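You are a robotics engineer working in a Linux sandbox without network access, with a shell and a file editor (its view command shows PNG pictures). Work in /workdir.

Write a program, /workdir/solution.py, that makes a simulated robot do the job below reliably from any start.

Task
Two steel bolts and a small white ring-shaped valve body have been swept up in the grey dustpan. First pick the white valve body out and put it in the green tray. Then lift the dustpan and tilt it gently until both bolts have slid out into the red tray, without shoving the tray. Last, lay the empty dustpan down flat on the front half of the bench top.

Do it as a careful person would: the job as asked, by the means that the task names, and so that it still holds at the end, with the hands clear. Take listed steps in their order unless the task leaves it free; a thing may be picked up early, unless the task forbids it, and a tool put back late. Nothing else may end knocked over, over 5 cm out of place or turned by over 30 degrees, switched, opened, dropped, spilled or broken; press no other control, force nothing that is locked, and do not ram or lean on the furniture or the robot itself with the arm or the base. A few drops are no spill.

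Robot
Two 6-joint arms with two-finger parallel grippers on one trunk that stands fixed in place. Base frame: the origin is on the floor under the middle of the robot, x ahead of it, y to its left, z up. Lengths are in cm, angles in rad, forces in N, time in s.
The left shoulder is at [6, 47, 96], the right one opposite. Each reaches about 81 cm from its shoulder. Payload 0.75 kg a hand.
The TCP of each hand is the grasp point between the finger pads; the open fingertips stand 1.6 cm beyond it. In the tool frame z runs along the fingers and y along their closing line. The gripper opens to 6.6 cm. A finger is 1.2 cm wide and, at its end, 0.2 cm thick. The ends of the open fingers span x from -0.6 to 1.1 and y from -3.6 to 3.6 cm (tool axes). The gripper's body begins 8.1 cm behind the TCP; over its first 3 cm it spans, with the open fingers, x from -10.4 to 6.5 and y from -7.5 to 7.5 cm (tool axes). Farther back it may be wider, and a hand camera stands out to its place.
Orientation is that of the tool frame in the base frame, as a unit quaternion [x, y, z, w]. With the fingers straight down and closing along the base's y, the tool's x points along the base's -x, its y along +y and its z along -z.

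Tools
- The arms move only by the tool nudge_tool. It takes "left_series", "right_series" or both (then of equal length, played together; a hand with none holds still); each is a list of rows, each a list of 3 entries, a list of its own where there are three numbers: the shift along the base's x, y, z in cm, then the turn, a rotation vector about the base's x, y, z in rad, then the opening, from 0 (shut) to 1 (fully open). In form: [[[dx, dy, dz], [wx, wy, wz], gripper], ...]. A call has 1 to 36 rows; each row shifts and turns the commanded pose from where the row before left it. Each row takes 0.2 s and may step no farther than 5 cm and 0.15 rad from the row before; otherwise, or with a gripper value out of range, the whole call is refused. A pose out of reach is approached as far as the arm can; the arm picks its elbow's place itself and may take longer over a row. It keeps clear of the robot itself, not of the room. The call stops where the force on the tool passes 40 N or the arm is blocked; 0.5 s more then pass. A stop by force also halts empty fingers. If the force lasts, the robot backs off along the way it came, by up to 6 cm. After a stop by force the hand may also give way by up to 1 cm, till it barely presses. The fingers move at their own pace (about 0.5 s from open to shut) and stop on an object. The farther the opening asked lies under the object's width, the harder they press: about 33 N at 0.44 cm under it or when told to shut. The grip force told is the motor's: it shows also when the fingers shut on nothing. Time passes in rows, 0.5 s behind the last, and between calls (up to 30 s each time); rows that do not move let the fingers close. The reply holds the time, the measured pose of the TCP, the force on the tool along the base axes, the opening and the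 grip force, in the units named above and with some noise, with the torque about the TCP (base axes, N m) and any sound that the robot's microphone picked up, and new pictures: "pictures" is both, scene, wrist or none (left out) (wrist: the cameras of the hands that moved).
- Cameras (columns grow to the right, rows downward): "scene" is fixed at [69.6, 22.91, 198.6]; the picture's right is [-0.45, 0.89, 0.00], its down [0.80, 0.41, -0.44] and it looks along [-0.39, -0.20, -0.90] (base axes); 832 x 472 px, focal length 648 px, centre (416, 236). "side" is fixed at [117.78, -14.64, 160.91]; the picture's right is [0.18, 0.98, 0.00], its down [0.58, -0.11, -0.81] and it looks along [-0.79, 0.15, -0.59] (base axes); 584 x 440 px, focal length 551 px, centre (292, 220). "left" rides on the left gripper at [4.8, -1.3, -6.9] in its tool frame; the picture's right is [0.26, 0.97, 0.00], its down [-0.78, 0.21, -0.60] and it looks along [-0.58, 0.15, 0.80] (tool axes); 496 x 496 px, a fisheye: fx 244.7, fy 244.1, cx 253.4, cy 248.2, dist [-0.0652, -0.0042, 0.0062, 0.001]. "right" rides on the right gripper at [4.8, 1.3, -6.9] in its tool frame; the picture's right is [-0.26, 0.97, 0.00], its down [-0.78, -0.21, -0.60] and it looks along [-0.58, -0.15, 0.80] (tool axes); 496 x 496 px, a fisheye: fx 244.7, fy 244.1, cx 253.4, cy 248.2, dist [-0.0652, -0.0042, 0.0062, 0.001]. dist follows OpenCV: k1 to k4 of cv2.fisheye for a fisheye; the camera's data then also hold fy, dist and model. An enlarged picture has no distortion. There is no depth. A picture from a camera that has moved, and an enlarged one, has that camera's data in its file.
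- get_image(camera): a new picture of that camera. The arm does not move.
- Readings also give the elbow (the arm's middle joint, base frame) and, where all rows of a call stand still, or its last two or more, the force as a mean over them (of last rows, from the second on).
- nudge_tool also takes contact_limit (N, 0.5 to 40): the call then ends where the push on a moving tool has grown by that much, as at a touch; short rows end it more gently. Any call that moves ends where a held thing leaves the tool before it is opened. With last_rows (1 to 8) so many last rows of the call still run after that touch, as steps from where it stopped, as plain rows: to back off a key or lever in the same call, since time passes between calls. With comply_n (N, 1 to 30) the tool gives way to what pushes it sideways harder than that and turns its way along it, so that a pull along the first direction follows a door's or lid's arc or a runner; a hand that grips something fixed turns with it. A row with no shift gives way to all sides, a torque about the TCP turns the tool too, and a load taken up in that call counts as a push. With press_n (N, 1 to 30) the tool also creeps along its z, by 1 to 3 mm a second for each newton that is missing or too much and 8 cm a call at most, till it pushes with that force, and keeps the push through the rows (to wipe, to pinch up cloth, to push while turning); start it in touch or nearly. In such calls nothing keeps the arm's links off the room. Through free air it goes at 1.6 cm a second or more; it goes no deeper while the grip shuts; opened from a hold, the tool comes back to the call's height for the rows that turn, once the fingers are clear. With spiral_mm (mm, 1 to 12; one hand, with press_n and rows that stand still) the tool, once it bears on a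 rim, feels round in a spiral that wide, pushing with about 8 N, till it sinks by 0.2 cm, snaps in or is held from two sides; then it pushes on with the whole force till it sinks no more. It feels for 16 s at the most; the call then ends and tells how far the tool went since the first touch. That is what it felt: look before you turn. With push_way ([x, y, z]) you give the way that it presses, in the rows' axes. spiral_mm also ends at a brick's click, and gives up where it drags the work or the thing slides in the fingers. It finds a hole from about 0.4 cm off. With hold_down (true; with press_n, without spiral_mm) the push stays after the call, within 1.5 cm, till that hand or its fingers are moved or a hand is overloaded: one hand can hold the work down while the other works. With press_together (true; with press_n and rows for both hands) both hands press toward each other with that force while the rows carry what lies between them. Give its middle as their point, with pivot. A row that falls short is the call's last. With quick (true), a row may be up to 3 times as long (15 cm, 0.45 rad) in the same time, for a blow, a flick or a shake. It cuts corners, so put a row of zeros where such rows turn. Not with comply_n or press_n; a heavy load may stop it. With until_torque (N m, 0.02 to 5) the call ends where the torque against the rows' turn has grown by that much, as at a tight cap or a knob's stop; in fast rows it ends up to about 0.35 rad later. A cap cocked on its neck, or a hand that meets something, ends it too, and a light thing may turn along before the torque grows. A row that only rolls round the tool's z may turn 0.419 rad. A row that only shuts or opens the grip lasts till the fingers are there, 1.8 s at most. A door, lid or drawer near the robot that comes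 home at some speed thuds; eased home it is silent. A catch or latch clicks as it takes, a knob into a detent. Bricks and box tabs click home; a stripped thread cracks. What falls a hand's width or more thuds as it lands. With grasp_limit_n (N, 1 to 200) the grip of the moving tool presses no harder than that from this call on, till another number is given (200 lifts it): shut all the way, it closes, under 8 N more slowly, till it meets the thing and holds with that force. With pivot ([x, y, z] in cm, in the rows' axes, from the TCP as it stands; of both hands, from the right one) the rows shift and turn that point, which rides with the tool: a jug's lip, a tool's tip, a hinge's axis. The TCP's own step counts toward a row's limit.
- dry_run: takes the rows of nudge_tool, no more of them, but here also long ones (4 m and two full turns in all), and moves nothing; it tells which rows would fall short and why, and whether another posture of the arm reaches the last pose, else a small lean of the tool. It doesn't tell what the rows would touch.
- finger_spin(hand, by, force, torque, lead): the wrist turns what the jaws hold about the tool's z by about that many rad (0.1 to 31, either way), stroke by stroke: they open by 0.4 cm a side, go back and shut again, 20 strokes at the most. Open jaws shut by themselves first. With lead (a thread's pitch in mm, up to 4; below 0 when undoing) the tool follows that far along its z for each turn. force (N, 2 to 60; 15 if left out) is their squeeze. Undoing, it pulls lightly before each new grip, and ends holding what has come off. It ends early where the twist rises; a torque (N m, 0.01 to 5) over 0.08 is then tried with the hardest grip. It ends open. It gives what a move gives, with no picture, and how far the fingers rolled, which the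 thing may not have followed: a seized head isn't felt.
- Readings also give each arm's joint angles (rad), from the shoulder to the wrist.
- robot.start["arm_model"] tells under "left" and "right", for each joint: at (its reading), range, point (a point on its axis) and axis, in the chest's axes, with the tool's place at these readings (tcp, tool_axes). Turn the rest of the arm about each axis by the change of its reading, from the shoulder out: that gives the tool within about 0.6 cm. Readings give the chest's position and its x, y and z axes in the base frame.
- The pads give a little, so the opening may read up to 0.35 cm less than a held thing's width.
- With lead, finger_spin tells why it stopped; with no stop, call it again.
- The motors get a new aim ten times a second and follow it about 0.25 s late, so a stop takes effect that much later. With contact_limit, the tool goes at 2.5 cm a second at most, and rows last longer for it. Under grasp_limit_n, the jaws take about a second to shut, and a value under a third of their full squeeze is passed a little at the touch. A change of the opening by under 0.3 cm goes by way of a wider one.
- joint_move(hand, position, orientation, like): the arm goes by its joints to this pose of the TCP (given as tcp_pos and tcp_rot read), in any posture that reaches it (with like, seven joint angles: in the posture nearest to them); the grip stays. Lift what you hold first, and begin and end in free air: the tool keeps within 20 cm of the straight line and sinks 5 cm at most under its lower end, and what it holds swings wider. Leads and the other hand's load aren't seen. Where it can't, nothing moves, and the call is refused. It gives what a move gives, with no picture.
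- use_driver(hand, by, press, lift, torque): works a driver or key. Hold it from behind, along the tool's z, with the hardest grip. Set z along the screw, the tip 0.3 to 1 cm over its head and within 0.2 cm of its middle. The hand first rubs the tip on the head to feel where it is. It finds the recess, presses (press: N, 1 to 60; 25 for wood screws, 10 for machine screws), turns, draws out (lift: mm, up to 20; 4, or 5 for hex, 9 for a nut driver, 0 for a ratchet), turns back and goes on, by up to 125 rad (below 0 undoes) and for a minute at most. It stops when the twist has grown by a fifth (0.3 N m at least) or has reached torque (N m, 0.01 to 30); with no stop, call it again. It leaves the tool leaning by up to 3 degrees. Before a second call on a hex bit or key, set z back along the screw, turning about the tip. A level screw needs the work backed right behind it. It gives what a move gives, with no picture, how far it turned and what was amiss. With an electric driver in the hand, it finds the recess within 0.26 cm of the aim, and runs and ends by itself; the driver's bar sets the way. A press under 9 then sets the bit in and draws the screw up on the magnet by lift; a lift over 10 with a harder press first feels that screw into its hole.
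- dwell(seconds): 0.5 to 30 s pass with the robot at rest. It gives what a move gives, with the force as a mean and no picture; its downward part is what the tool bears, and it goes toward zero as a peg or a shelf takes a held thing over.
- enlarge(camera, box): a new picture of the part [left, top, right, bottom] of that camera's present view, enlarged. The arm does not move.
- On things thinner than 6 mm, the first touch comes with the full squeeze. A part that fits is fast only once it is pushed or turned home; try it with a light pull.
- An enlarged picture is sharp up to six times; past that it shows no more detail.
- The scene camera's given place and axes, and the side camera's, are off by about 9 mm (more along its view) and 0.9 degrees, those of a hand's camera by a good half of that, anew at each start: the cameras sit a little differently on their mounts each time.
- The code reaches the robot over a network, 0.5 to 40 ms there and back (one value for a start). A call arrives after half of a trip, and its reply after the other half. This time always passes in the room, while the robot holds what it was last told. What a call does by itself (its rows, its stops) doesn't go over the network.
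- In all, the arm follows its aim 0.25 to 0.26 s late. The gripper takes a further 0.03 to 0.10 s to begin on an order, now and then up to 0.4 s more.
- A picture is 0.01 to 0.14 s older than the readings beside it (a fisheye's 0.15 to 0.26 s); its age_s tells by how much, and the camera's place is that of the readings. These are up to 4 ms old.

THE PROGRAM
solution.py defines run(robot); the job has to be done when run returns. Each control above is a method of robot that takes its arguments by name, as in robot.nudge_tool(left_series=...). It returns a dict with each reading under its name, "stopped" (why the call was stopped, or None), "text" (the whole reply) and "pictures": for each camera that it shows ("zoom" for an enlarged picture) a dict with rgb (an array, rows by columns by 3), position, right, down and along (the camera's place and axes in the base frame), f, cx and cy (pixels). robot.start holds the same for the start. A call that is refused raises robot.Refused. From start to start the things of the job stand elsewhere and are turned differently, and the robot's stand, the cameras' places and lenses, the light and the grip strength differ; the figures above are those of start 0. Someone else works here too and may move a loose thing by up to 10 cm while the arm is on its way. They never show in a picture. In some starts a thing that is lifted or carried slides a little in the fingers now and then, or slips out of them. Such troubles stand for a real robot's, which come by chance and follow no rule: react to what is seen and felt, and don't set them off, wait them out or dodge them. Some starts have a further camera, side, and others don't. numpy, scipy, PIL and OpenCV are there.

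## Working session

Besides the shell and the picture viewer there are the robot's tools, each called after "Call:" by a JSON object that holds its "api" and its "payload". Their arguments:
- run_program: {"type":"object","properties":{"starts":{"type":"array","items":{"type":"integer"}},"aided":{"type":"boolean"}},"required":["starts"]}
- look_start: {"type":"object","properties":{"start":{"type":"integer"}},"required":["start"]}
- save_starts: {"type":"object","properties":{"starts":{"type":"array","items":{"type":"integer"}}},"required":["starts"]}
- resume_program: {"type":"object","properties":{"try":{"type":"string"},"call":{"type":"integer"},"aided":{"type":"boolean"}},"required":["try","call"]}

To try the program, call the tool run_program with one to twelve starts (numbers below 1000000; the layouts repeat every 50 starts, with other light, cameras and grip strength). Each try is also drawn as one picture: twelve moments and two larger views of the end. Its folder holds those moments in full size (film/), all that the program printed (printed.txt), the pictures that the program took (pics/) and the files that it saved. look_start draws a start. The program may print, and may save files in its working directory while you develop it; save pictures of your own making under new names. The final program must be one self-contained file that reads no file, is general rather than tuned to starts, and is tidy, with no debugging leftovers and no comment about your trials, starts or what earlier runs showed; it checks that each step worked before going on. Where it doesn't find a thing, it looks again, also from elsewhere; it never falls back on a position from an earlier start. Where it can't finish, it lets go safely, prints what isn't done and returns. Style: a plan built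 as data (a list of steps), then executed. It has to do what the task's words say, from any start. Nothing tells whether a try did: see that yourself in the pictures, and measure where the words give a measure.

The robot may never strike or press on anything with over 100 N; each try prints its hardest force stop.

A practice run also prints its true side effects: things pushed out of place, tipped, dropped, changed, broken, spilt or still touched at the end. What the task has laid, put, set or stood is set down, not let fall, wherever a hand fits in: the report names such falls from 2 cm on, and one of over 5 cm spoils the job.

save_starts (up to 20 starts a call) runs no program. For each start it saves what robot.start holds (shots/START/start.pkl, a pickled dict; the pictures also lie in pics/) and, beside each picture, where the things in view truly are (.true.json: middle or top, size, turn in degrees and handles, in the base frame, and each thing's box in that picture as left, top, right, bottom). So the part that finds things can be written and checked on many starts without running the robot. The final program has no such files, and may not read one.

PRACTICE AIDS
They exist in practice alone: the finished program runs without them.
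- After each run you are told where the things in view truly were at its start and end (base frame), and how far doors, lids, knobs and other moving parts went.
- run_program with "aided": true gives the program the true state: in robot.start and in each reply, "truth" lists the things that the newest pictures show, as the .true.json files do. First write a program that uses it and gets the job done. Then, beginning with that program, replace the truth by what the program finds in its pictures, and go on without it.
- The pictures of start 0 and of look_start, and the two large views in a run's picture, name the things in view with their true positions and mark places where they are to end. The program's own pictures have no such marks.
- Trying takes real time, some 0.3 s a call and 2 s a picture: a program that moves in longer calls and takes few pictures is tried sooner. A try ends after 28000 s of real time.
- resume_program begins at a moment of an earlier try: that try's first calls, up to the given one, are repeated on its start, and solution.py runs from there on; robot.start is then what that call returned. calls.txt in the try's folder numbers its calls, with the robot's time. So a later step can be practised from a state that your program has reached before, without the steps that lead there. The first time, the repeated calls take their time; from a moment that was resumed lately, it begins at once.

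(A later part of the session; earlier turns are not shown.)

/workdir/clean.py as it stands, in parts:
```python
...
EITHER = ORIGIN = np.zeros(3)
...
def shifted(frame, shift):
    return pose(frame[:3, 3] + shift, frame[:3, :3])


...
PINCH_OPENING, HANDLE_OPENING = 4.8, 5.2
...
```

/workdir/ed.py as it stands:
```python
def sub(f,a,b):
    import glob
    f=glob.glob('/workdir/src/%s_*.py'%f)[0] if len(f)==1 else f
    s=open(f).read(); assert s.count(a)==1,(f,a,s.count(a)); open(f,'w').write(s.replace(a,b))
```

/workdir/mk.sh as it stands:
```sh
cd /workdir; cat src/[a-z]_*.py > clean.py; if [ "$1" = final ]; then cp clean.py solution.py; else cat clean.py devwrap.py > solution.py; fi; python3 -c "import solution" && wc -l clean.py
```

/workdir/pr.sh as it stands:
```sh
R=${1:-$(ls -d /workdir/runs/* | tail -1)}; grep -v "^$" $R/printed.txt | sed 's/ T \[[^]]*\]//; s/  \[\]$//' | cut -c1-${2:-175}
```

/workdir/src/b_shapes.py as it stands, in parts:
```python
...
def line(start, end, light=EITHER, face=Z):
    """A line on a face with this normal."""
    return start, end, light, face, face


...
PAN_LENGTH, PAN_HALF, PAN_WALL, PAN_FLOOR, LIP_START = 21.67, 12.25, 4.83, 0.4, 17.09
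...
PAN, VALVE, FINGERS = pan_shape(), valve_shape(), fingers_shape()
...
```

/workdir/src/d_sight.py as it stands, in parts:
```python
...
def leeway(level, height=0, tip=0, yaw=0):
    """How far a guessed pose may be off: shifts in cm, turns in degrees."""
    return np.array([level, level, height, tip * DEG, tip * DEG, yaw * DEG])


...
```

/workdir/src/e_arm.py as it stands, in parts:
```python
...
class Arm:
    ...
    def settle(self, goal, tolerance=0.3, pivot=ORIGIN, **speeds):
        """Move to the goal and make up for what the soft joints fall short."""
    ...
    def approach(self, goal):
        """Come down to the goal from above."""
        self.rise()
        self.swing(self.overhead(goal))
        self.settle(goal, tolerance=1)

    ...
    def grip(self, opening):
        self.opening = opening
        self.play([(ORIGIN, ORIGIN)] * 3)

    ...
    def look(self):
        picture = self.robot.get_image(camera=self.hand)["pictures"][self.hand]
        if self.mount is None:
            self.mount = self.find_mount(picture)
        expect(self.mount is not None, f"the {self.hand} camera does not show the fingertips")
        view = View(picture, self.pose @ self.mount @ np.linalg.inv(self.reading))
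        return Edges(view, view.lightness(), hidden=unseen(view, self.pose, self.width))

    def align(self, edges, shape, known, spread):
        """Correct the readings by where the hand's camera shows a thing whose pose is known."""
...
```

View /workdir/pics/b.png

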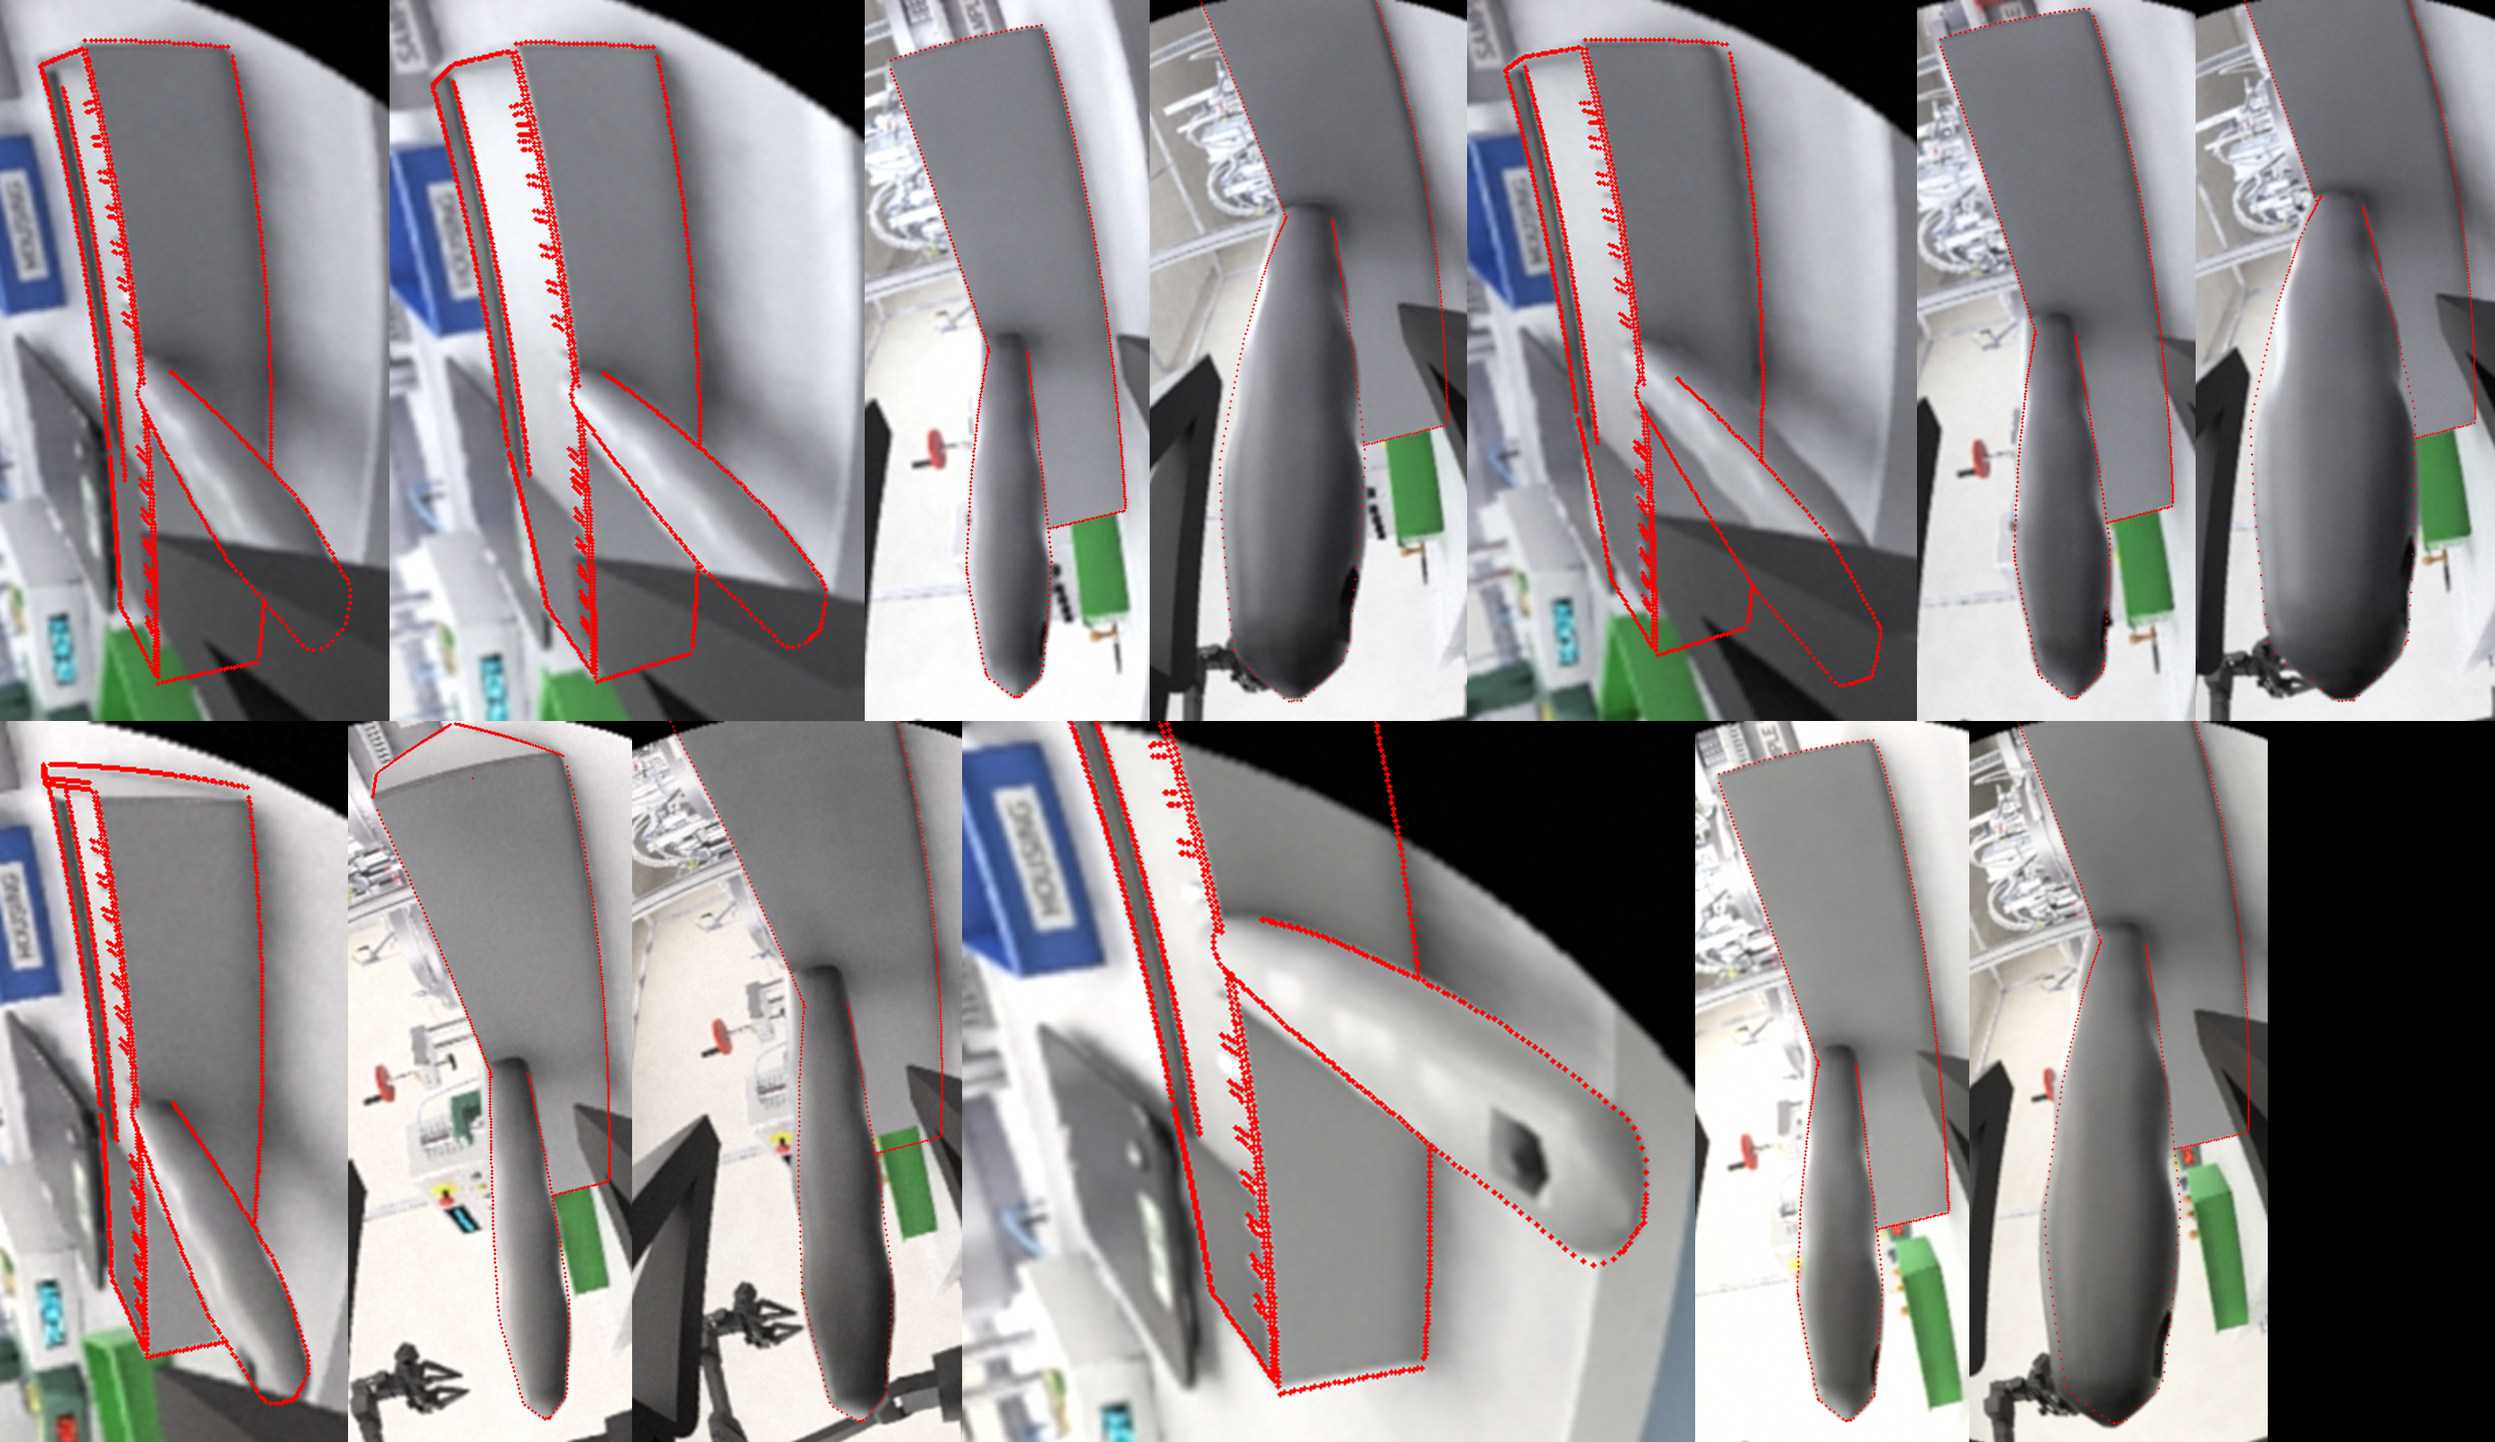

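```bash
cd /workdir; python3 - <<'E'
from ed import sub
sub('b',"""[(0.6, 4.26, 1.06, 1.0), (-3.0, 4.57, 1.25, 1.1),
                                                       (-9.5, 5.16, 1.13, 1.17), (-11.74, 5.31, 1.06, 1.0),
                                                       (-12.64, 5.43, 0.16, 0.1)]])""","""[(0.4, 4.13, 0.92, 0.78), (-3.0, 4.53, 1.15, 0.92),
                                                       (-6.2, 4.86, 1.18, 1.06), (-9.0, 5.07, 1.13, 1.12),
                                                       (-11.9, 5.23, 1.0, 0.68), (-12.6, 5.27, 0.1, 0.08)]])""")
sub('b',"21.67, 12.25, 4.83,","21.67, 12.3, 4.78,")
sub('b',"inner = PAN_HALF - 0.25","inner = PAN_HALF - 0.3")
sub('b',"((0, PAN_HALF, 0), (0, PAN_HALF, PAN_WALL), EITHER, -X, -Y)]","line((0, PAN_HALF, 0), (0, PAN_HALF, PAN_WALL), face=-X)]")
sub('g',"""        arm.approach(self.pan @ shifted(grip, (-9, -6, 8.5)))
        arm.align(arm.look(), PAN, self.pan, leeway(1.8, 1.2, 3, 3))
        arm.grip(HANDLE_OPENING)
        arm.settle(self.pan @ shifted(grip, (-2, -4.5, 8)), tolerance=0.7, speed=6)
        for shift in ((-2, -4.5, 0.3), ORIGIN):
            arm.settle(self.pan @ shifted(grip, shift), speed=4)
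            arm.align(arm.look(), PAN, self.pan, leeway(0.3, 0.3, 0.7, 0.7))
""","""        arm.approach(self.pan @ shifted(grip, (-8, -8, 1)))
        arm.align(arm.look(), PAN, self.pan, leeway(2.2, 1.2, 3, 3))
        arm.grip(HANDLE_OPENING)
        for shift in ((-3, -4, 0.3), ORIGIN):
            arm.settle(self.pan @ shifted(grip, shift), speed=4)
            arm.align(arm.look(), PAN, self.pan, leeway(0.6, 0.5, 1.2, 1.2))
""")
sub('e',"tries=6000","tries=12000")
E
sh mk.sh
```

```text
891 clean.py
```

Call:
{"api": "run_program", "payload": {"starts": [1,2,4,21,7,8,10,11], "aided": true}}

```text
start 1: the program ran to its end; ended at 182 s after 94 calls; force stops 0; side effects: none; picture: runs/014_start1/film.png
truly, at the start (base frame, cm): valve body middle [42.7, 7.0, 89.5], turned -90.0 degrees; passed tray middle [40.0, 34.6, 90.0], turned -131.0 degrees; dustpan middle [38.9, -1.0, 91.2], turned 0.0 degrees; scrap tray middle [52.4, -33.9, 90.2], turned 94.0 degrees; bolt middle [42.7, 2.0, 89.2], turned -90.0 degrees; bolt middle [42.7, -4.0, 89.2], turned -90.0 degrees; bench top top [50.0, 15.0, 88.0], turned -90.0 degrees
truly, at the end (base frame, cm): valve body middle [39.2, 34.9, 89.4], turned -56.0 degrees; passed tray middle [39.7, 34.2, 90.0], turned -131.0 degrees; dustpan middle [37.9, -3.7, 91.2], turned 1.0 degrees; scrap tray middle [52.4, -34.1, 90.2], turned 94.0 degrees; bolt middle [52.0, -34.8, 88.9], turned -146.0 degrees; bolt middle [54.4, -37.7, 89.0], turned 14.0 degrees; bench top top [50.0, 15.0, 88.0], turned -90.0 degrees
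truly, parts that move: kitchen scale tare button slides from 0 (shut) to 2 (open) mm: -0 at the start, -0 to -0 on the way, -0 at the end; seal test button slides from 0 (shut) to 4 (open) mm: -0 at the start, -0 to -0 on the way, -0 at the end; right press button slides from 0 (shut) to 4 (open) mm: -0 at the start, -0 to -0 on the way, -0 at the end; sealing screw turns from 0 (shut) to 1980 (open) degrees: 0 at the start, 0 to 0 on the way, 0 at the end

start 2: the program ran to its end; ended at 182 s after 100 calls; force stops 0; side effects: spare housing was pushed out of place; dustpan doesn't lie flat; picture: runs/014_start2/film.png
truly, at the start (base frame, cm): valve body middle [47.7, 12.0, 89.5], turned -90.0 degrees; passed tray middle [53.6, 43.3, 90.0], turned -95.0 degrees; dustpan middle [43.9, 4.0, 91.2], turned 0.0 degrees; scrap tray middle [50.7, -20.3, 90.2], turned -95.0 degrees; bolt middle [47.7, 7.0, 89.2], turned -90.0 degrees; bolt middle [47.7, 1.0, 89.2], turned -90.0 degrees; bench top top [55.0, 20.0, 88.0], turned -90.0 degrees
truly, at the end (base frame, cm): valve body middle [54.3, 43.1, 89.4], turned -151.0 degrees; passed tray middle [53.8, 42.6, 90.0], turned -95.0 degrees; dustpan middle [52.0, -12.5, 95.5], turned 59.0 degrees; scrap tray middle [50.7, -20.4, 90.2], turned -95.0 degrees; bolt middle [52.5, -22.4, 89.0], turned 75.0 degrees; bolt middle [55.8, -24.9, 88.8], turned -5.0 degrees; bench top top [55.0, 20.0, 88.0], turned -90.0 degrees
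truly, parts that move: kitchen scale tare button slides from 0 (shut) to 2 (open) mm: -0 at the start, -0 to -0 on the way, -0 at the end; seal test button slides from 0 (shut) to 4 (open) mm: -0 at the start, -0 to -0 on the way, -0 at the end; right press button slides from 0 (shut) to 4 (open) mm: -0 at the start, -0 to -0 on the way, -0 at the end; left press button slides from 0 (shut) to 4 (open) mm: -0 at the start, -0 to -0 on the way, -0 at the end

start 4: the program ran to its end; ended at 122 s after 76 calls; force stops 0; side effects: dustpan is still touched; picture: runs/014_start4/film.png
truly, at the start (base frame, cm): valve body middle [52.7, 2.0, 89.5], turned -90.0 degrees; passed tray middle [50.3, 22.4, 90.0], turned 78.0 degrees; dustpan middle [48.9, -6.0, 91.2], turned 0.0 degrees; scrap tray middle [55.8, -31.5, 90.2], turned 54.0 degrees; bolt middle [52.7, -3.0, 89.2], turned -90.0 degrees; bolt middle [52.7, -9.0, 89.2], turned -90.0 degrees; bench top top [60.0, 10.0, 88.0], turned -90.0 degrees
truly, at the end (base frame, cm): valve body middle [50.1, 22.2, 89.4], turned -17.0 degrees; passed tray middle [50.3, 22.4, 90.0], turned 78.0 degrees; dustpan middle [41.8, -26.4, 96.5], turned 16.0 degrees; scrap tray middle [55.8, -31.5, 90.2], turned 54.0 degrees; bolt middle [44.6, -22.5, 94.6], turned -73.0 degrees; bolt middle [46.3, -28.2, 94.6], turned -74.0 degrees; bench top top [60.0, 10.0, 88.0], turned -90.0 degrees
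truly, parts that move: kitchen scale tare button slides from 0 (shut) to 2 (open) mm: -0 at the start, -0 to -0 on the way, -0 at the end; seal test button slides from 0 (shut) to 4 (open) mm: -0 at the start, -0 to -0 on the way, -0 at the end

start 21: the program ran to its end; ended at 92 s after 53 calls; force stops 1, the hardest at 40 N; side effects: dustpan is still touched; picture: runs/014_start21/film.png
truly, at the start (base frame, cm): valve body middle [52.7, 12.0, 89.5], turned -90.0 degrees; passed tray middle [48.5, 41.2, 90.0], turned 145.0 degrees; dustpan middle [48.9, 4.0, 91.2], turned 0.0 degrees; scrap tray middle [61.5, -24.3, 90.2], turned 174.0 degrees; bolt middle [52.7, 7.0, 89.2], turned -90.0 degrees; bolt middle [52.7, 1.0, 89.2], turned -90.0 degrees; bench top top [60.0, 20.0, 88.0], turned -90.0 degrees
truly, at the end (base frame, cm): valve body middle [49.0, 41.2, 89.4], turned -121.0 degrees; passed tray middle [49.6, 40.5, 90.0], turned 145.0 degrees; dustpan middle [48.2, 6.1, 93.9], turned -1.0 degrees; scrap tray middle [61.5, -24.3, 90.2], turned 174.0 degrees; bolt middle [51.9, 8.8, 91.5], turned -91.0 degrees; bolt middle [51.9, 2.9, 91.9], turned -91.0 degrees; bench top top [60.0, 20.0, 88.0], turned -90.0 degrees; kitchen scale tare button middle [66.3, 18.7, 89.9], slid to -0.0 (shut 0.0, open 0.2); connector housing middle [74.8, 6.0, 89.1], turned -99.0 degrees; connector housing middle [74.8, 0.2, 89.1], turned -87.0 degrees; kitchen scale middle [74.9, 24.1, 88.9], turned -91.0 degrees; connector housing middle [79.8, 6.0, 89.1], turned -82.0 degrees; housing tray middle [80.0, 3.0, 90.2], turned -90.0 degrees; connector housing middle [79.8, 0.2, 89.1], turned -105.0 degrees
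truly, parts that move: kitchen scale tare button slides from 0 (shut) to 2 (open) mm: -0 at the start, -0 to -0 on the way, -0 at the end; seal test button slides from 0 (shut) to 4 (open) mm: -0 at the start, -0 to -0 on the way, -0 at the end; sealing pad slides from 0 (shut) to 4 (open) mm: -0 at the start, -0 to -0 on the way, -0 at the end; pressure plate slides from 0 (shut) to 52 (open) mm: 0 at the start, 0 to 0 on the way, 0 at the end

start 7: the program ran to its end; ended at 169 s after 83 calls; force stops 0; side effects: none; picture: runs/014_start7/film.png
truly, at the start (base frame, cm): valve body middle [52.7, 7.0, 89.5], turned -90.0 degrees; passed tray middle [51.0, 35.0, 90.0], turned 12.0 degrees; dustpan middle [48.9, -1.0, 91.2], turned 0.0 degrees; scrap tray middle [54.6, -40.2, 90.2], turned -94.0 degrees; bolt middle [52.7, 2.0, 89.2], turned -90.0 degrees; bolt middle [52.7, -4.0, 89.2], turned -90.0 degrees; bench top top [60.0, 15.0, 88.0], turned -90.0 degrees
truly, at the end (base frame, cm): valve body middle [51.0, 35.7, 89.4], turned -80.0 degrees; passed tray middle [51.0, 35.0, 90.0], turned 12.0 degrees; dustpan middle [48.0, -4.4, 91.2], turned 6.0 degrees; scrap tray middle [54.7, -40.9, 90.2], turned -95.0 degrees; bolt middle [58.4, -46.1, 88.8], turned -163.0 degrees; bolt middle [49.8, -44.8, 89.1], turned -158.0 degrees; bench top top [60.0, 15.0, 88.0], turned -90.0 degrees
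truly, parts that move: kitchen scale tare button slides from 0 (shut) to 2 (open) mm: -0 at the start, -0 to -0 on the way, -0 at the end; seal test button slides from 0 (shut) to 4 (open) mm: -0 at the start, -0 to -0 on the way, -0 at the end

start 8: the program ran to its end; ended at 168 s after 88 calls; force stops 0; side effects: none; picture: runs/014_start8/film.png
truly, at the start (base frame, cm): valve body middle [42.7, 2.0, 89.5], turned -90.0 degrees; passed tray middle [42.4, 33.7, 90.0], turned 85.0 degrees; dustpan middle [38.9, -6.0, 91.2], turned 0.0 degrees; scrap tray middle [42.7, -33.9, 90.2], turned 66.0 degrees; bolt middle [42.7, -3.0, 89.2], turned -90.0 degrees; bolt middle [42.7, -9.0, 89.2], turned -90.0 degrees; bench top top [50.0, 10.0, 88.0], turned -90.0 degrees
truly, at the end (base frame, cm): valve body middle [41.5, 32.9, 89.4], turned -9.0 degrees; passed tray middle [42.3, 32.6, 90.0], turned 85.0 degrees; dustpan middle [38.9, -8.1, 91.2], turned 1.0 degrees; scrap tray middle [42.7, -33.9, 90.2], turned 66.0 degrees; bolt middle [43.2, -35.5, 89.0], turned -104.0 degrees; bolt middle [49.7, -35.2, 88.9], turned 55.0 degrees; bench top top [50.0, 10.0, 88.0], turned -90.0 degrees
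truly, parts that move: kitchen scale tare button slides from 0 (shut) to 2 (open) mm: -0 at the start, -0 to -0 on the way, -0 at the end; seal test button slides from 0 (shut) to 4 (open) mm: -0 at the start, -0 to -0 on the way, -0 at the end; right press button slides from 0 (shut) to 4 (open) mm: -0 at the start, -0 to -0 on the way, -0 at the end; sealing screw turns from 0 (shut) to 1980 (open) degrees: 0 at the start, 0 to 0 on the way, 0 at the end; left press button slides from 0 (shut) to 4 (open) mm: -0 at the start, -0 to -0 on the way, -0 at the end

start 10: the program ran to its end; ended at 169 s after 90 calls; force stops 0; side effects: none; picture: runs/014_start10/film.png
truly, at the start (base frame, cm): valve body middle [42.7, 2.0, 89.5], turned -90.0 degrees; passed tray middle [39.4, 32.8, 90.0], turned 128.0 degrees; dustpan middle [38.9, -6.0, 91.2], turned 0.0 degrees; scrap tray middle [46.9, -31.6, 90.2], turned 171.0 degrees; bolt middle [42.7, -3.0, 89.2], turned -90.0 degrees; bolt middle [42.7, -9.0, 89.2], turned -90.0 degrees; bench top top [50.0, 10.0, 88.0], turned -90.0 degrees
truly, at the end (base frame, cm): valve body middle [40.5, 32.5, 89.4], turned -137.0 degrees; passed tray middle [40.0, 32.0, 90.0], turned 128.0 degrees; dustpan middle [38.4, -8.2, 91.2], turned 3.0 degrees; scrap tray middle [47.0, -31.7, 90.2], turned 172.0 degrees; bolt middle [49.9, -34.1, 89.2], turned -33.0 degrees; bolt middle [51.1, -35.1, 89.8], turned 92.0 degrees; bench top top [50.0, 10.0, 88.0], turned -90.0 degrees
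truly, parts that move: kitchen scale tare button slides from 0 (shut) to 2 (open) mm: -0 at the start, -0 to -0 on the way, -0 at the end; seal test button slides from 0 (shut) to 4 (open) mm: -0 at the start, -0 to -0 on the way, -0 at the end; right press button slides from 0 (shut) to 4 (open) mm: -0 at the start, -0 to -0 on the way, -0 at the end; sealing screw turns from 0 (shut) to 1980 (open) degrees: 0 at the start, 0 to 0 on the way, 0 at the end

start 11: the program ran to its end; ended at 117 s after 71 calls; force stops 0; side effects: dustpan is still touched; picture: runs/014_start11/film.png
truly, at the start (base frame, cm): valve body middle [52.7, 12.0, 89.5], turned -90.0 degrees; passed tray middle [47.4, 35.3, 90.0], turned 147.0 degrees; dustpan middle [48.9, 4.0, 91.2], turned 0.0 degrees; scrap tray middle [51.3, -32.7, 90.2], turned 68.0 degrees; bolt middle [52.7, 7.0, 89.2], turned -90.0 degrees; bolt middle [52.7, 1.0, 89.2], turned -90.0 degrees; bench top top [60.0, 20.0, 88.0], turned -90.0 degrees
truly, at the end (base frame, cm): valve body middle [47.6, 35.4, 89.4], turned -121.0 degrees; passed tray middle [47.6, 35.2, 90.0], turned 147.0 degrees; dustpan middle [38.0, -26.7, 97.5], turned 21.0 degrees; scrap tray middle [51.3, -32.7, 90.2], turned 68.0 degrees; bolt middle [40.6, -22.5, 95.8], turned -70.0 degrees; bolt middle [42.6, -28.2, 95.7], turned -69.0 degrees; bench top top [60.0, 20.0, 88.0], turned -90.0 degrees
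truly, parts that move: kitchen scale tare button slides from 0 (shut) to 2 (open) mm: -0 at the start, -0 to -0 on the way, -0 at the end; seal test button slides from 0 (shut) to 4 (open) mm: -0 at the start, -0 to -0 on the way, -0 at the end
```

```bash
cd /workdir; grep -E "Could not|choose_handle|Trace" runs/014_start*/printed.txt | cut -c1-200; sh pr.sh runs/014_start4 200 | sed -n '/== lift/,$p' | grep -vE "choose_pouring|things_in|find_tray" | cut -c1-150| head -70
```

```text
runs/014_start1/printed.txt:     choose_handle_grip 18
runs/014_start10/printed.txt:     choose_handle_grip 12
runs/014_start11/printed.txt:     choose_handle_grip 18
runs/014_start11/printed.txt:Could not pour the bolts into the red tray: the right hand did not get to its place.
runs/014_start2/printed.txt:     choose_handle_grip 12
runs/014_start21/printed.txt:     choose_handle_grip 12
runs/014_start21/printed.txt:Could not lift the dustpan: the right arm stopped (stopped in row 3 (right hand): the force on the tool passed its limit at 40 N (the readings are from after the stop); th
runs/014_start4/printed.txt:     choose_handle_grip 18
runs/014_start4/printed.txt:Could not pour the bolts into the red tray: the right hand did not get to its place.
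runs/014_start7/printed.txt:     choose_handle_grip 18
runs/014_start8/printed.txt:     choose_handle_grip 12
== lift the dustpan
  #39 get_image scene 
     fit PAN [44.7  -5.82 88.  ][-2.  0.  0.] d [ 6.7  -5.82  0.  ] [ 0.  0. -2.] share 0.90
  #40 enlarge scene 
     fit PAN [44.7  -5.72 88.04][-1.9 -0.1 -0.1] d [-0.    0.1   0.04] [-0.2 -0.1  0.1] share 0.90
     choose_handle_grip 18
  #41 t69 nudge r [0. 0. 0.] -> [ 23.1  -60.05 116.65] F [ 2. -1. -0.] w 6.6 
  #42 t72 joint r  -> [ 30.04 -13.03 110.92] F [0. 2. 6.] w 6.6 
  #43 t75 nudge r [ -0.17   0.18 -16.73] -> [ 29.69 -12.58  93.86] F [-0.  2.  7.] w 6.6 
  #44 get_image right 
     fit PAN [45.49 -7.29 87.  ][-4.3  2.5  1.1] d [ 0.79 -1.57 -1.  ] [ 1.2  2.4 -2.4] share 0.69
  #45 t78 nudge r [0. 0. 0.] -> [ 29.69 -12.62  93.82] F [1. 1. 4.] w 5.19 
  #46 t81 nudge r [ 6.14  2.57 -0.78] -> [ 35.67 -10.41  92.96] F [ -5. -11.   6.] w 5.19 
  #47 t82 nudge r [0.16 0.36 0.08] -> [ 35.84 -10.04  93.  ] F [ -5. -10.   3.] w 5.19 
  #48 get_image right valve [75.5, -26.0, 89.5] y-73 t0 z88.3
     fit PAN [44.51 -5.66 87.81][-1.7  0.3  0.2] d [-0.19  0.07 -0.19] [0.2 0.3 0.2] share 0.80
  #49 t86 nudge r [ 2.97  3.91 -0.41] -> [38.67 -6.17 92.62] F [ -6. -13.   5.] w 5.19 
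  #50 get_image right 
     fit PAN [44.7  -6.05 88.05][-1.1 -0.3  0.4] d [-0.   -0.33  0.05] [ 0.4 -0.3  0.7] share 0.75
  #51 t89 nudge r [ 0.1  -0.41 -0.02] -> [38.89 -6.27 92.28] F [ 2.  8. -1.] w 5.19 
  #52 t90 nudge r [-0.12 -0.31  0.32] -> [38.72 -6.63 91.88] F [ 4. 11. -4.] w 5.19 
  #53 t91 nudge r [0.05 0.05 0.72] -> [38.77 -6.73 92.25] F [ 2.  4. -6.] w 5.19 
  #54 t92 nudge r [-0.    0.15  0.35] -> [38.8  -6.77 92.1 ] F [-1. -1. -9.] w 5.19 
  #55 t93 nudge r [-0.03  0.19  0.5 ] -> [38.77 -6.57 92.54] F [-1.  2. -9.] w 5.19 
  #56 t94 nudge r [0. 0. 0.] -> [38.79 -6.61 92.54] F [ 1. -1. -4.] w 2.18 
  #57 t97 nudge r [-1.26  0.04  5.95] -> [37.83 -6.18 97.15] F [  6.   9. -16.] w 2.27 
  #58 t98 nudge r [-0.3  -0.39  1.34] -> [37.59 -6.42 99.34] F [  6.  14. -12.] w 2.27 
  #59 t99 nudge r [-0.06 -0.15 -0.85] -> [37.5  -6.59 99.06] F [ 6. 12. -9.] w 2.27 
  #60 t100 nudge r [ 0.03  0.02 -0.57] -> [37.46 -6.77 98.85] F [ 3.  6. -8.] w 2.27 
  #61 enlarge scene dustp [47.9, -5.8, 97.9] y-1 t2 z94.2 | bolt [51.7, -3.0, 95.8] y-91 t2 z94.9 | bolt [51.6, -9.0, 96.0] y-91 t2 z95.1
     fit PAN [43.41 -6.05 94.75][-1.5  0.2 -1.9] d [-0.23 -0.17  0.07] [-2.1  3.4  0.4] share 0.93
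  #62 t103 nudge r [ 0.03  0.25 -0.81] -> [37.41 -6.75 98.86] F [-1. -7.  3.] w 2.27 
  #63 t104 nudge r [ 0.08  0.23 -0.82] -> [37.42 -6.57 98.02] F [ -3. -14.   2.] w 2.27 
  #64 enlarge scene dustp [47.9, -5.6, 97.6] y-1 t3 z93.6 | bolt [51.8, -2.7, 95.9] y-91 t3 z95.0 | bolt [51.7, -8.7, 95.9] y-91 t3 z94.9
     fit PAN [43.6  -5.7  94.21][-1.9 -3.   0.1] d [-0.03  0.   -0.07] [-0.1  0.1 -0.1] share 0.93
== pour the bolts into the red tray
  #65 t112 nudge r [ -4.04 -21.06   0.04] -> [ 33.46 -27.06  98.04] F [  6.  10. -22.] w 2.27 
  #66 t113 nudge r [-0.08 -0.57  0.02] -> [ 33.39 -27.71  98.83] F [2. 4. 9.] w 2.27 
  #67 t114 nudge r [-0.01  0.08 -0.77] -> [ 33.48 -27.79  98.03] F [ 4.  1. 10.] w 2.27 
  #68 enlarge scene dustp [43.6, -23.6, 97.3] y15 t3 z93.1 | bolt [46.5, -19.7, 95.6] y-75 t3 z94.6 | bolt [48.1, -25.5, 95.5] y-75 t3 z94.5
     fit PAN [ 39.29 -24.89  93.89][14.4 -3.2  1. ] d [-0.3   0.13 -0.36] [0.4 0.1 0.7] share 0.93
  #69 t117 nudge r [ -3.88 -20.85   0.43] -> [ 32.74 -29.7   97.28] F [  7.   9. -18.] w 2.24  ('right hand out of reach, approached as far as the arm
  #70 t118 nudge r [ -3.14 -18.94   1.18] -> [ 32.55 -29.94  97.25] F [  8.   9. -18.] w 2.24  ('right hand out of reach, approached as far as the arm
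  #71 t119 nudge r [ -2.95 -18.7    1.21] -> [ 32.34 -30.2   97.35] F [  8.   9. -19.] w 2.24  ('right hand out of reach, approached as far as the arm
  #72 t120 nudge r [ -2.74 -18.44   1.11] -> [ 32.14 -30.39  97.44] F [  7.   9. -19.] w 2.24  ('right hand out of reach, approached as far as the arm
  #73 t121 nudge r [ -2.54 -18.25   1.02] -> [ 31.89 -30.62  97.37] F [  8.  10. -18.] w 2.24  ('right hand out of reach, approached as far as the arm
  #74 t122 nudge r [ -2.29 -18.02   1.09] -> [ 31.7  -30.74  97.49] F [  7.   8. -13.] w 2.24  ('right hand out of reach, approached as far as the arm
Could not pour the bolts into the red tray: the right hand did not get to its place.
  #75 get_image scene dustp [41.8, -26.4, 96.5] y16 t1 z92.8 | bolt [44.6, -22.5, 94.6] y-73 t2 z93.7 | bolt [46.3, -28.2, 94.6] y-74 t2 z93.6
  #76 enlarge scene 
cpu 31
```

```bash
cd /workdir; sh pr.sh runs/014_start21 200 | sed -n '/== lift/,$p' | grep -vE "choose_pouring|things_in|find_tray" | cut -c1-130| tail -14;  sh pr.sh runs/014_start2 200 | sed -n '/== pour/,$p' | grep -vE "things_in|find_tray" | cut -c1-130 | sed 's/| bolt.*//'
```

```text
  #43 t80 nudge r [2.96 4.01 0.06] -> [38.03  3.46 94.58] F [ -4. -16.   5.] w 5.2 
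  #44 t81 nudge r [ 0.05  0.22 -1.24] -> [38.14  3.74 93.23] F [ -4. -14.   4.] w 5.2 
  #45 get_image right dustp [49.4, 5.2, 91.2] y-4 t0 z88.0 | bolt [53.5, 7.9, 89.2] y-95 t0 z88.4 | bolt [53.0, 1.9, 89.2] y-95 t0
     fit PAN [43.94  4.34 87.8 ][ 1.   0.6 -0.7] d [ 0.93  2.42 -0.2 ] [-0.7  0.6 -0.2] share 0.74
  #46 t84 nudge r [0.91 2.45 0.01] -> [38.8   6.2  93.24] F [ -5. -17.   5.] w 5.2 
  #47 t85 nudge r [ 0.25 -0.01  0.  ] -> [39.07  6.19 93.2 ] F [ -4. -15.   4.] w 5.2 
  #48 t86 nudge r [0. 0. 0.] -> [39.14  6.22 92.79] F [-2. -3.  2.] w 2.18 
  #49 t89 nudge r [-1.24 -0.02  5.96] -> [38.27  6.24 95.08] F [  4.  13. -14.] w 2.21 
  #50 t91 nudge r [-0.37 -0.04  3.67] -> [37.89  6.54 96.14] F [  8.  28. -26.] w 2.24 
  #51 t92 nudge r [ 0.01 -0.34  2.61] -> [37.83  6.51 95.99] F [-2. -4. -0.] w 2.24 stopped in row 3 (right hand): the force on th
Could not lift the dustpan: the right arm stopped (stopped in row 3 (right hand): the force on the tool passed its limit at 40 N (
  #52 get_image scene dustp [48.2, 6.1, 93.9] y-1 t6 z88.6 | bolt [51.9, 8.8, 91.5] y-91 t5 z90.3 | bolt [51.9, 2.9, 91.9] y-91 t5
  #53 enlarge scene 
cpu 23
== pour the bolts into the red tray
     choose_pouring_yaw [ -2.13 -27.  ]
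  #57 t103 nudge r [-4.01 -5.03 -0.15] -> [25.74  2.5  99.35] F [ 1.  2. -4.] w 2.25 
  #58 t104 nudge r [ 0.16 -0.3   0.63] -> [25.71  2.2  99.63] F [ 0. -2. -5.] w 2.25 
  #59 t105 nudge r [0.19 0.   0.35] -> [25.89  2.12 99.64] F [-1. -5. -6.] w 2.25 
  #60 enlarge scene dustp [37.8, -3.7, 97.5] y-14 t4 z93.1 
     fit PAN [34.46 -2.91 93.96][-13.4  -3.8  -0.1] d [-0.45  0.1  -0.17] [-0.4 -0.6 -0.1] share 0.92
  #61 t109 nudge r [-3.55 -5.2   0.44] -> [ 22.65  -2.72 100.22] F [ -1.  19. -12.] w 2.25 
  #62 t110 nudge r [-0.31 -0.36 -0.14] -> [ 22.37  -3.08 100.13] F [  0.  13. -11.] w 2.25 
  #63 enlarge scene dustp [32.6, -11.2, 97.9] y-28 t4 z93.6 
     fit PAN [29.73 -9.45 94.39][-27.3  -3.5  -0.4] d [-0.49  0.09  0.05] [-0.6 -0.4  0.1] share 0.91
  #64 t116 nudge r [ 2.47 -1.11  6.76] -> [ 24.47  -4.06 106.64] F [ -0.   2. -10.] w 2.25 
  #65 t117 nudge r [ 0.37 -0.13  0.25] -> [ 24.84  -3.99 107.16] F [-2. 19. -6.] w 2.25 
  #66 enlarge scene dustp [34.0, -11.0, 101.1] y-26 t15 z93.4 
     fit PAN [30.29 -8.91 99.18][-25.8  15.3   0.7] d [-0.48  0.56 -0.58] [0.3 0.6 1. ] share 0.88
  #67 t119 nudge r [ 0.44 -0.67  0.27] -> [ 25.29  -4.56 107.23] F [ 0. 19. -6.] w 2.25 
  #68 t120 nudge r [-0.01 -0.1   0.2 ] -> [ 25.35  -4.69 107.43] F [ 0. 16. -6.] w 2.25 
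  #69 enlarge scene dustp [34.5, -12.0, 101.6] y-27 t14 z94.5 
     fit PAN [30.88 -9.87 99.65][-26.8  13.8  -0.1] d [ 0.   -0.05  0.09] [ 0.1 -0.  -0. ] share 0.87
  #70 t126 nudge r [ 1.36 -0.64  2.84] -> [ 26.6   -5.33 110.23] F [ -1.   3. -10.] w 2.25 
  #71 enlarge scene dustp [35.1, -12.1, 103.3] y-27 t20 z94.3 | scrap [50.7, -20.4, 90.2] y-95 t0 z88.0 
     fit PAN [ 31.32  -9.92 101.83][-27.   20.4   0.2] d [-0.15  0.26 -0.24] [0.1 0.2 0.5] share 0.83
  #72 t133 nudge r [ 2.06 -1.24  2.96] -> [ 28.71  -6.43 113.24] F [-1.  4. -8.] w 2.25 
  #73 enlarge scene dustp [36.4, -12.5, 105.1] y-27 t28 z94.1 
     fit PAN [ 32.44 -10.26 104.34][-26.2  28.1   0.7] d [-0.14  0.28 -0.18] [0.1 0.  0.8] share 0.86
  #74 t140 nudge r [-5.16  2.29 -8.69] -> [ 23.78  -4.94 106.42] F [1. 2. 2.] w 2.25 
  #75 t141 nudge r [-0.23  0.8  -1.87] -> [ 23.59  -4.31 104.39] F [  2. -16.   0.] w 2.25 
  #76 enlarge scene dustp [33.6, -12.5, 101.5] y-29 t1 z97.8
     fit PAN [ 30.67 -10.58  98.23][-28.8  -1.1   0.4] d [ 0.38 -0.75  1.06] [ 0.5 -1.3 -1.9] share 0.88
== lay the dustpan down on the bench
     choose_resting_place [ 0.  -1.5  0. ]
  #77 t145 nudge r [ 4.31  5.1  -1.66] -> [ 27.61   0.94 102.66] F [-2. -5.  1.] w 2.25 
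  #78 t146 nudge r [ 0.29 -0.15  0.07] -> [ 28.04   0.93 102.1 ] F [-1.  8. -4.] w 2.25 
  #79 t147 nudge r [-0.14 -0.14  0.63] -> [ 28.04   0.86 101.97] F [ 0. 16. -8.] w 2.25 
  #80 t148 nudge r [-0.14 -0.07  0.76] -> [ 28.03   0.82 102.02] F [  2.   4. -10.] w 2.25 
  #81 t149 nudge r [-0.13 -0.03  0.71] -> [ 27.85   0.8  102.51] F [  1.   0. -10.] w 2.25 
  #82 enlarge scene dustp [39.4, -5.2, 99.6] y-15 t1 z96.2
     fit PAN [35.98 -4.25 96.43][-14.5  -0.4  -0. ] d [ 0.45 -0.03  0.1 ] [ 0.4  0.4 -0.2] share 0.90
  #83 t154 nudge r [ 3.88  5.01 -1.59] -> [ 31.43   5.45 102.64] F [ -3. -12.   0.] w 2.25 
  #84 t155 nudge r [ 0.3   0.36 -1.72] -> [ 31.78   5.89 101.56] F [-1. -1.  2.] w 2.25 
  #85 t156 nudge r [-0.05 -0.08 -0.64] -> [ 31.82   5.75 100.79] F [ 1. -2.  2.] w 2.24 
  #86 enlarge scene dustp [44.4, 2.5, 97.8] y0 t0 z94.5
     fit PAN [40.63  2.31 94.79][0.9 0.7 0.2] d [ 0.43 -0.03  0.16] [ 0.4  0.3 -0.3] share 0.90
  #87 t160 nudge r [-0.55  0.08 -5.37] -> [31.4   5.64 95.15] F [ -0. -13.   5.] w 2.24 
  #88 t161 nudge r [-0.13  0.19  0.27] -> [31.33  5.84 95.34] F [ -1. -15.   5.] w 2.24 
  #89 enlarge scene dustp [44.0, 2.2, 92.8] y-1 t1 z89.3
     fit PAN [40.31  2.11 89.68][-0.1 -0.7 -0.2] d [ 0.09 -0.24  0.22] [-0.2 -0.3 -0.7] share 0.93
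  #90 t166 nudge r [-0.13  0.13 -3.02] -> [30.94  6.1  93.37] F [-1. -9.  8.] w 2.18 
  #91 enlarge scene dustp [43.7, 2.4, 91.6] y-1 t5 z86.9
     fit PAN [40.32  2.33 88.01][-0.2 -4.9  0.1] d [ 0.33 -0.16  0.23] [-0.4 -3.5 -0.7] share 0.92
  #92 t168 nudge r [0. 0. 0.] -> [30.93  6.16 93.22] F [-1. -3.  4.] w 5.18 
  #93 t170 nudge r [-2.04 -4.99  0.12] -> [28.98  1.26 92.08] F [ 3. 13. -8.] w 5.21 
  #94 t172 nudge r [-0.09 -0.09  1.26] -> [28.9   0.88 92.51] F [ 1.  6. -9.] w 5.18 
  #95 t173 nudge r [-0.01  0.29  0.83] -> [28.81  1.2  93.45] F [-0.  3. -9.] w 5.18 
  #96 t174 nudge r [0.   0.   8.87] -> [ 28.77   1.63 102.07] F [ 1. -1. -9.] w 5.2 
  #97 t176 nudge r [ 0.    0.   10.25] -> [ 28.76   2.19 112.32] F [ -0.  -0. -10.] w 5.19 
  #98 t179 joint r  -> [ 23.35 -60.19 116.22] F [ 3. -0. -7.] w 5.18 
  #99 get_image scene dustp [52.0, -12.5, 95.5] y59 t12 z88.0
     fit PAN [ 52.05 -18.06  88.  ][60.  0.  0.] d [ 14.05 -18.06   0.  ] [ 0.  0. 60.] share 0.54
  #100 enlarge scene 
     fit PAN [ 51.54 -17.93  88.58][60.8  0.2 -0.5] d [-0.51  0.13  0.58] [-0.4 -0.3  0.7] share 0.49
cpu 48
```

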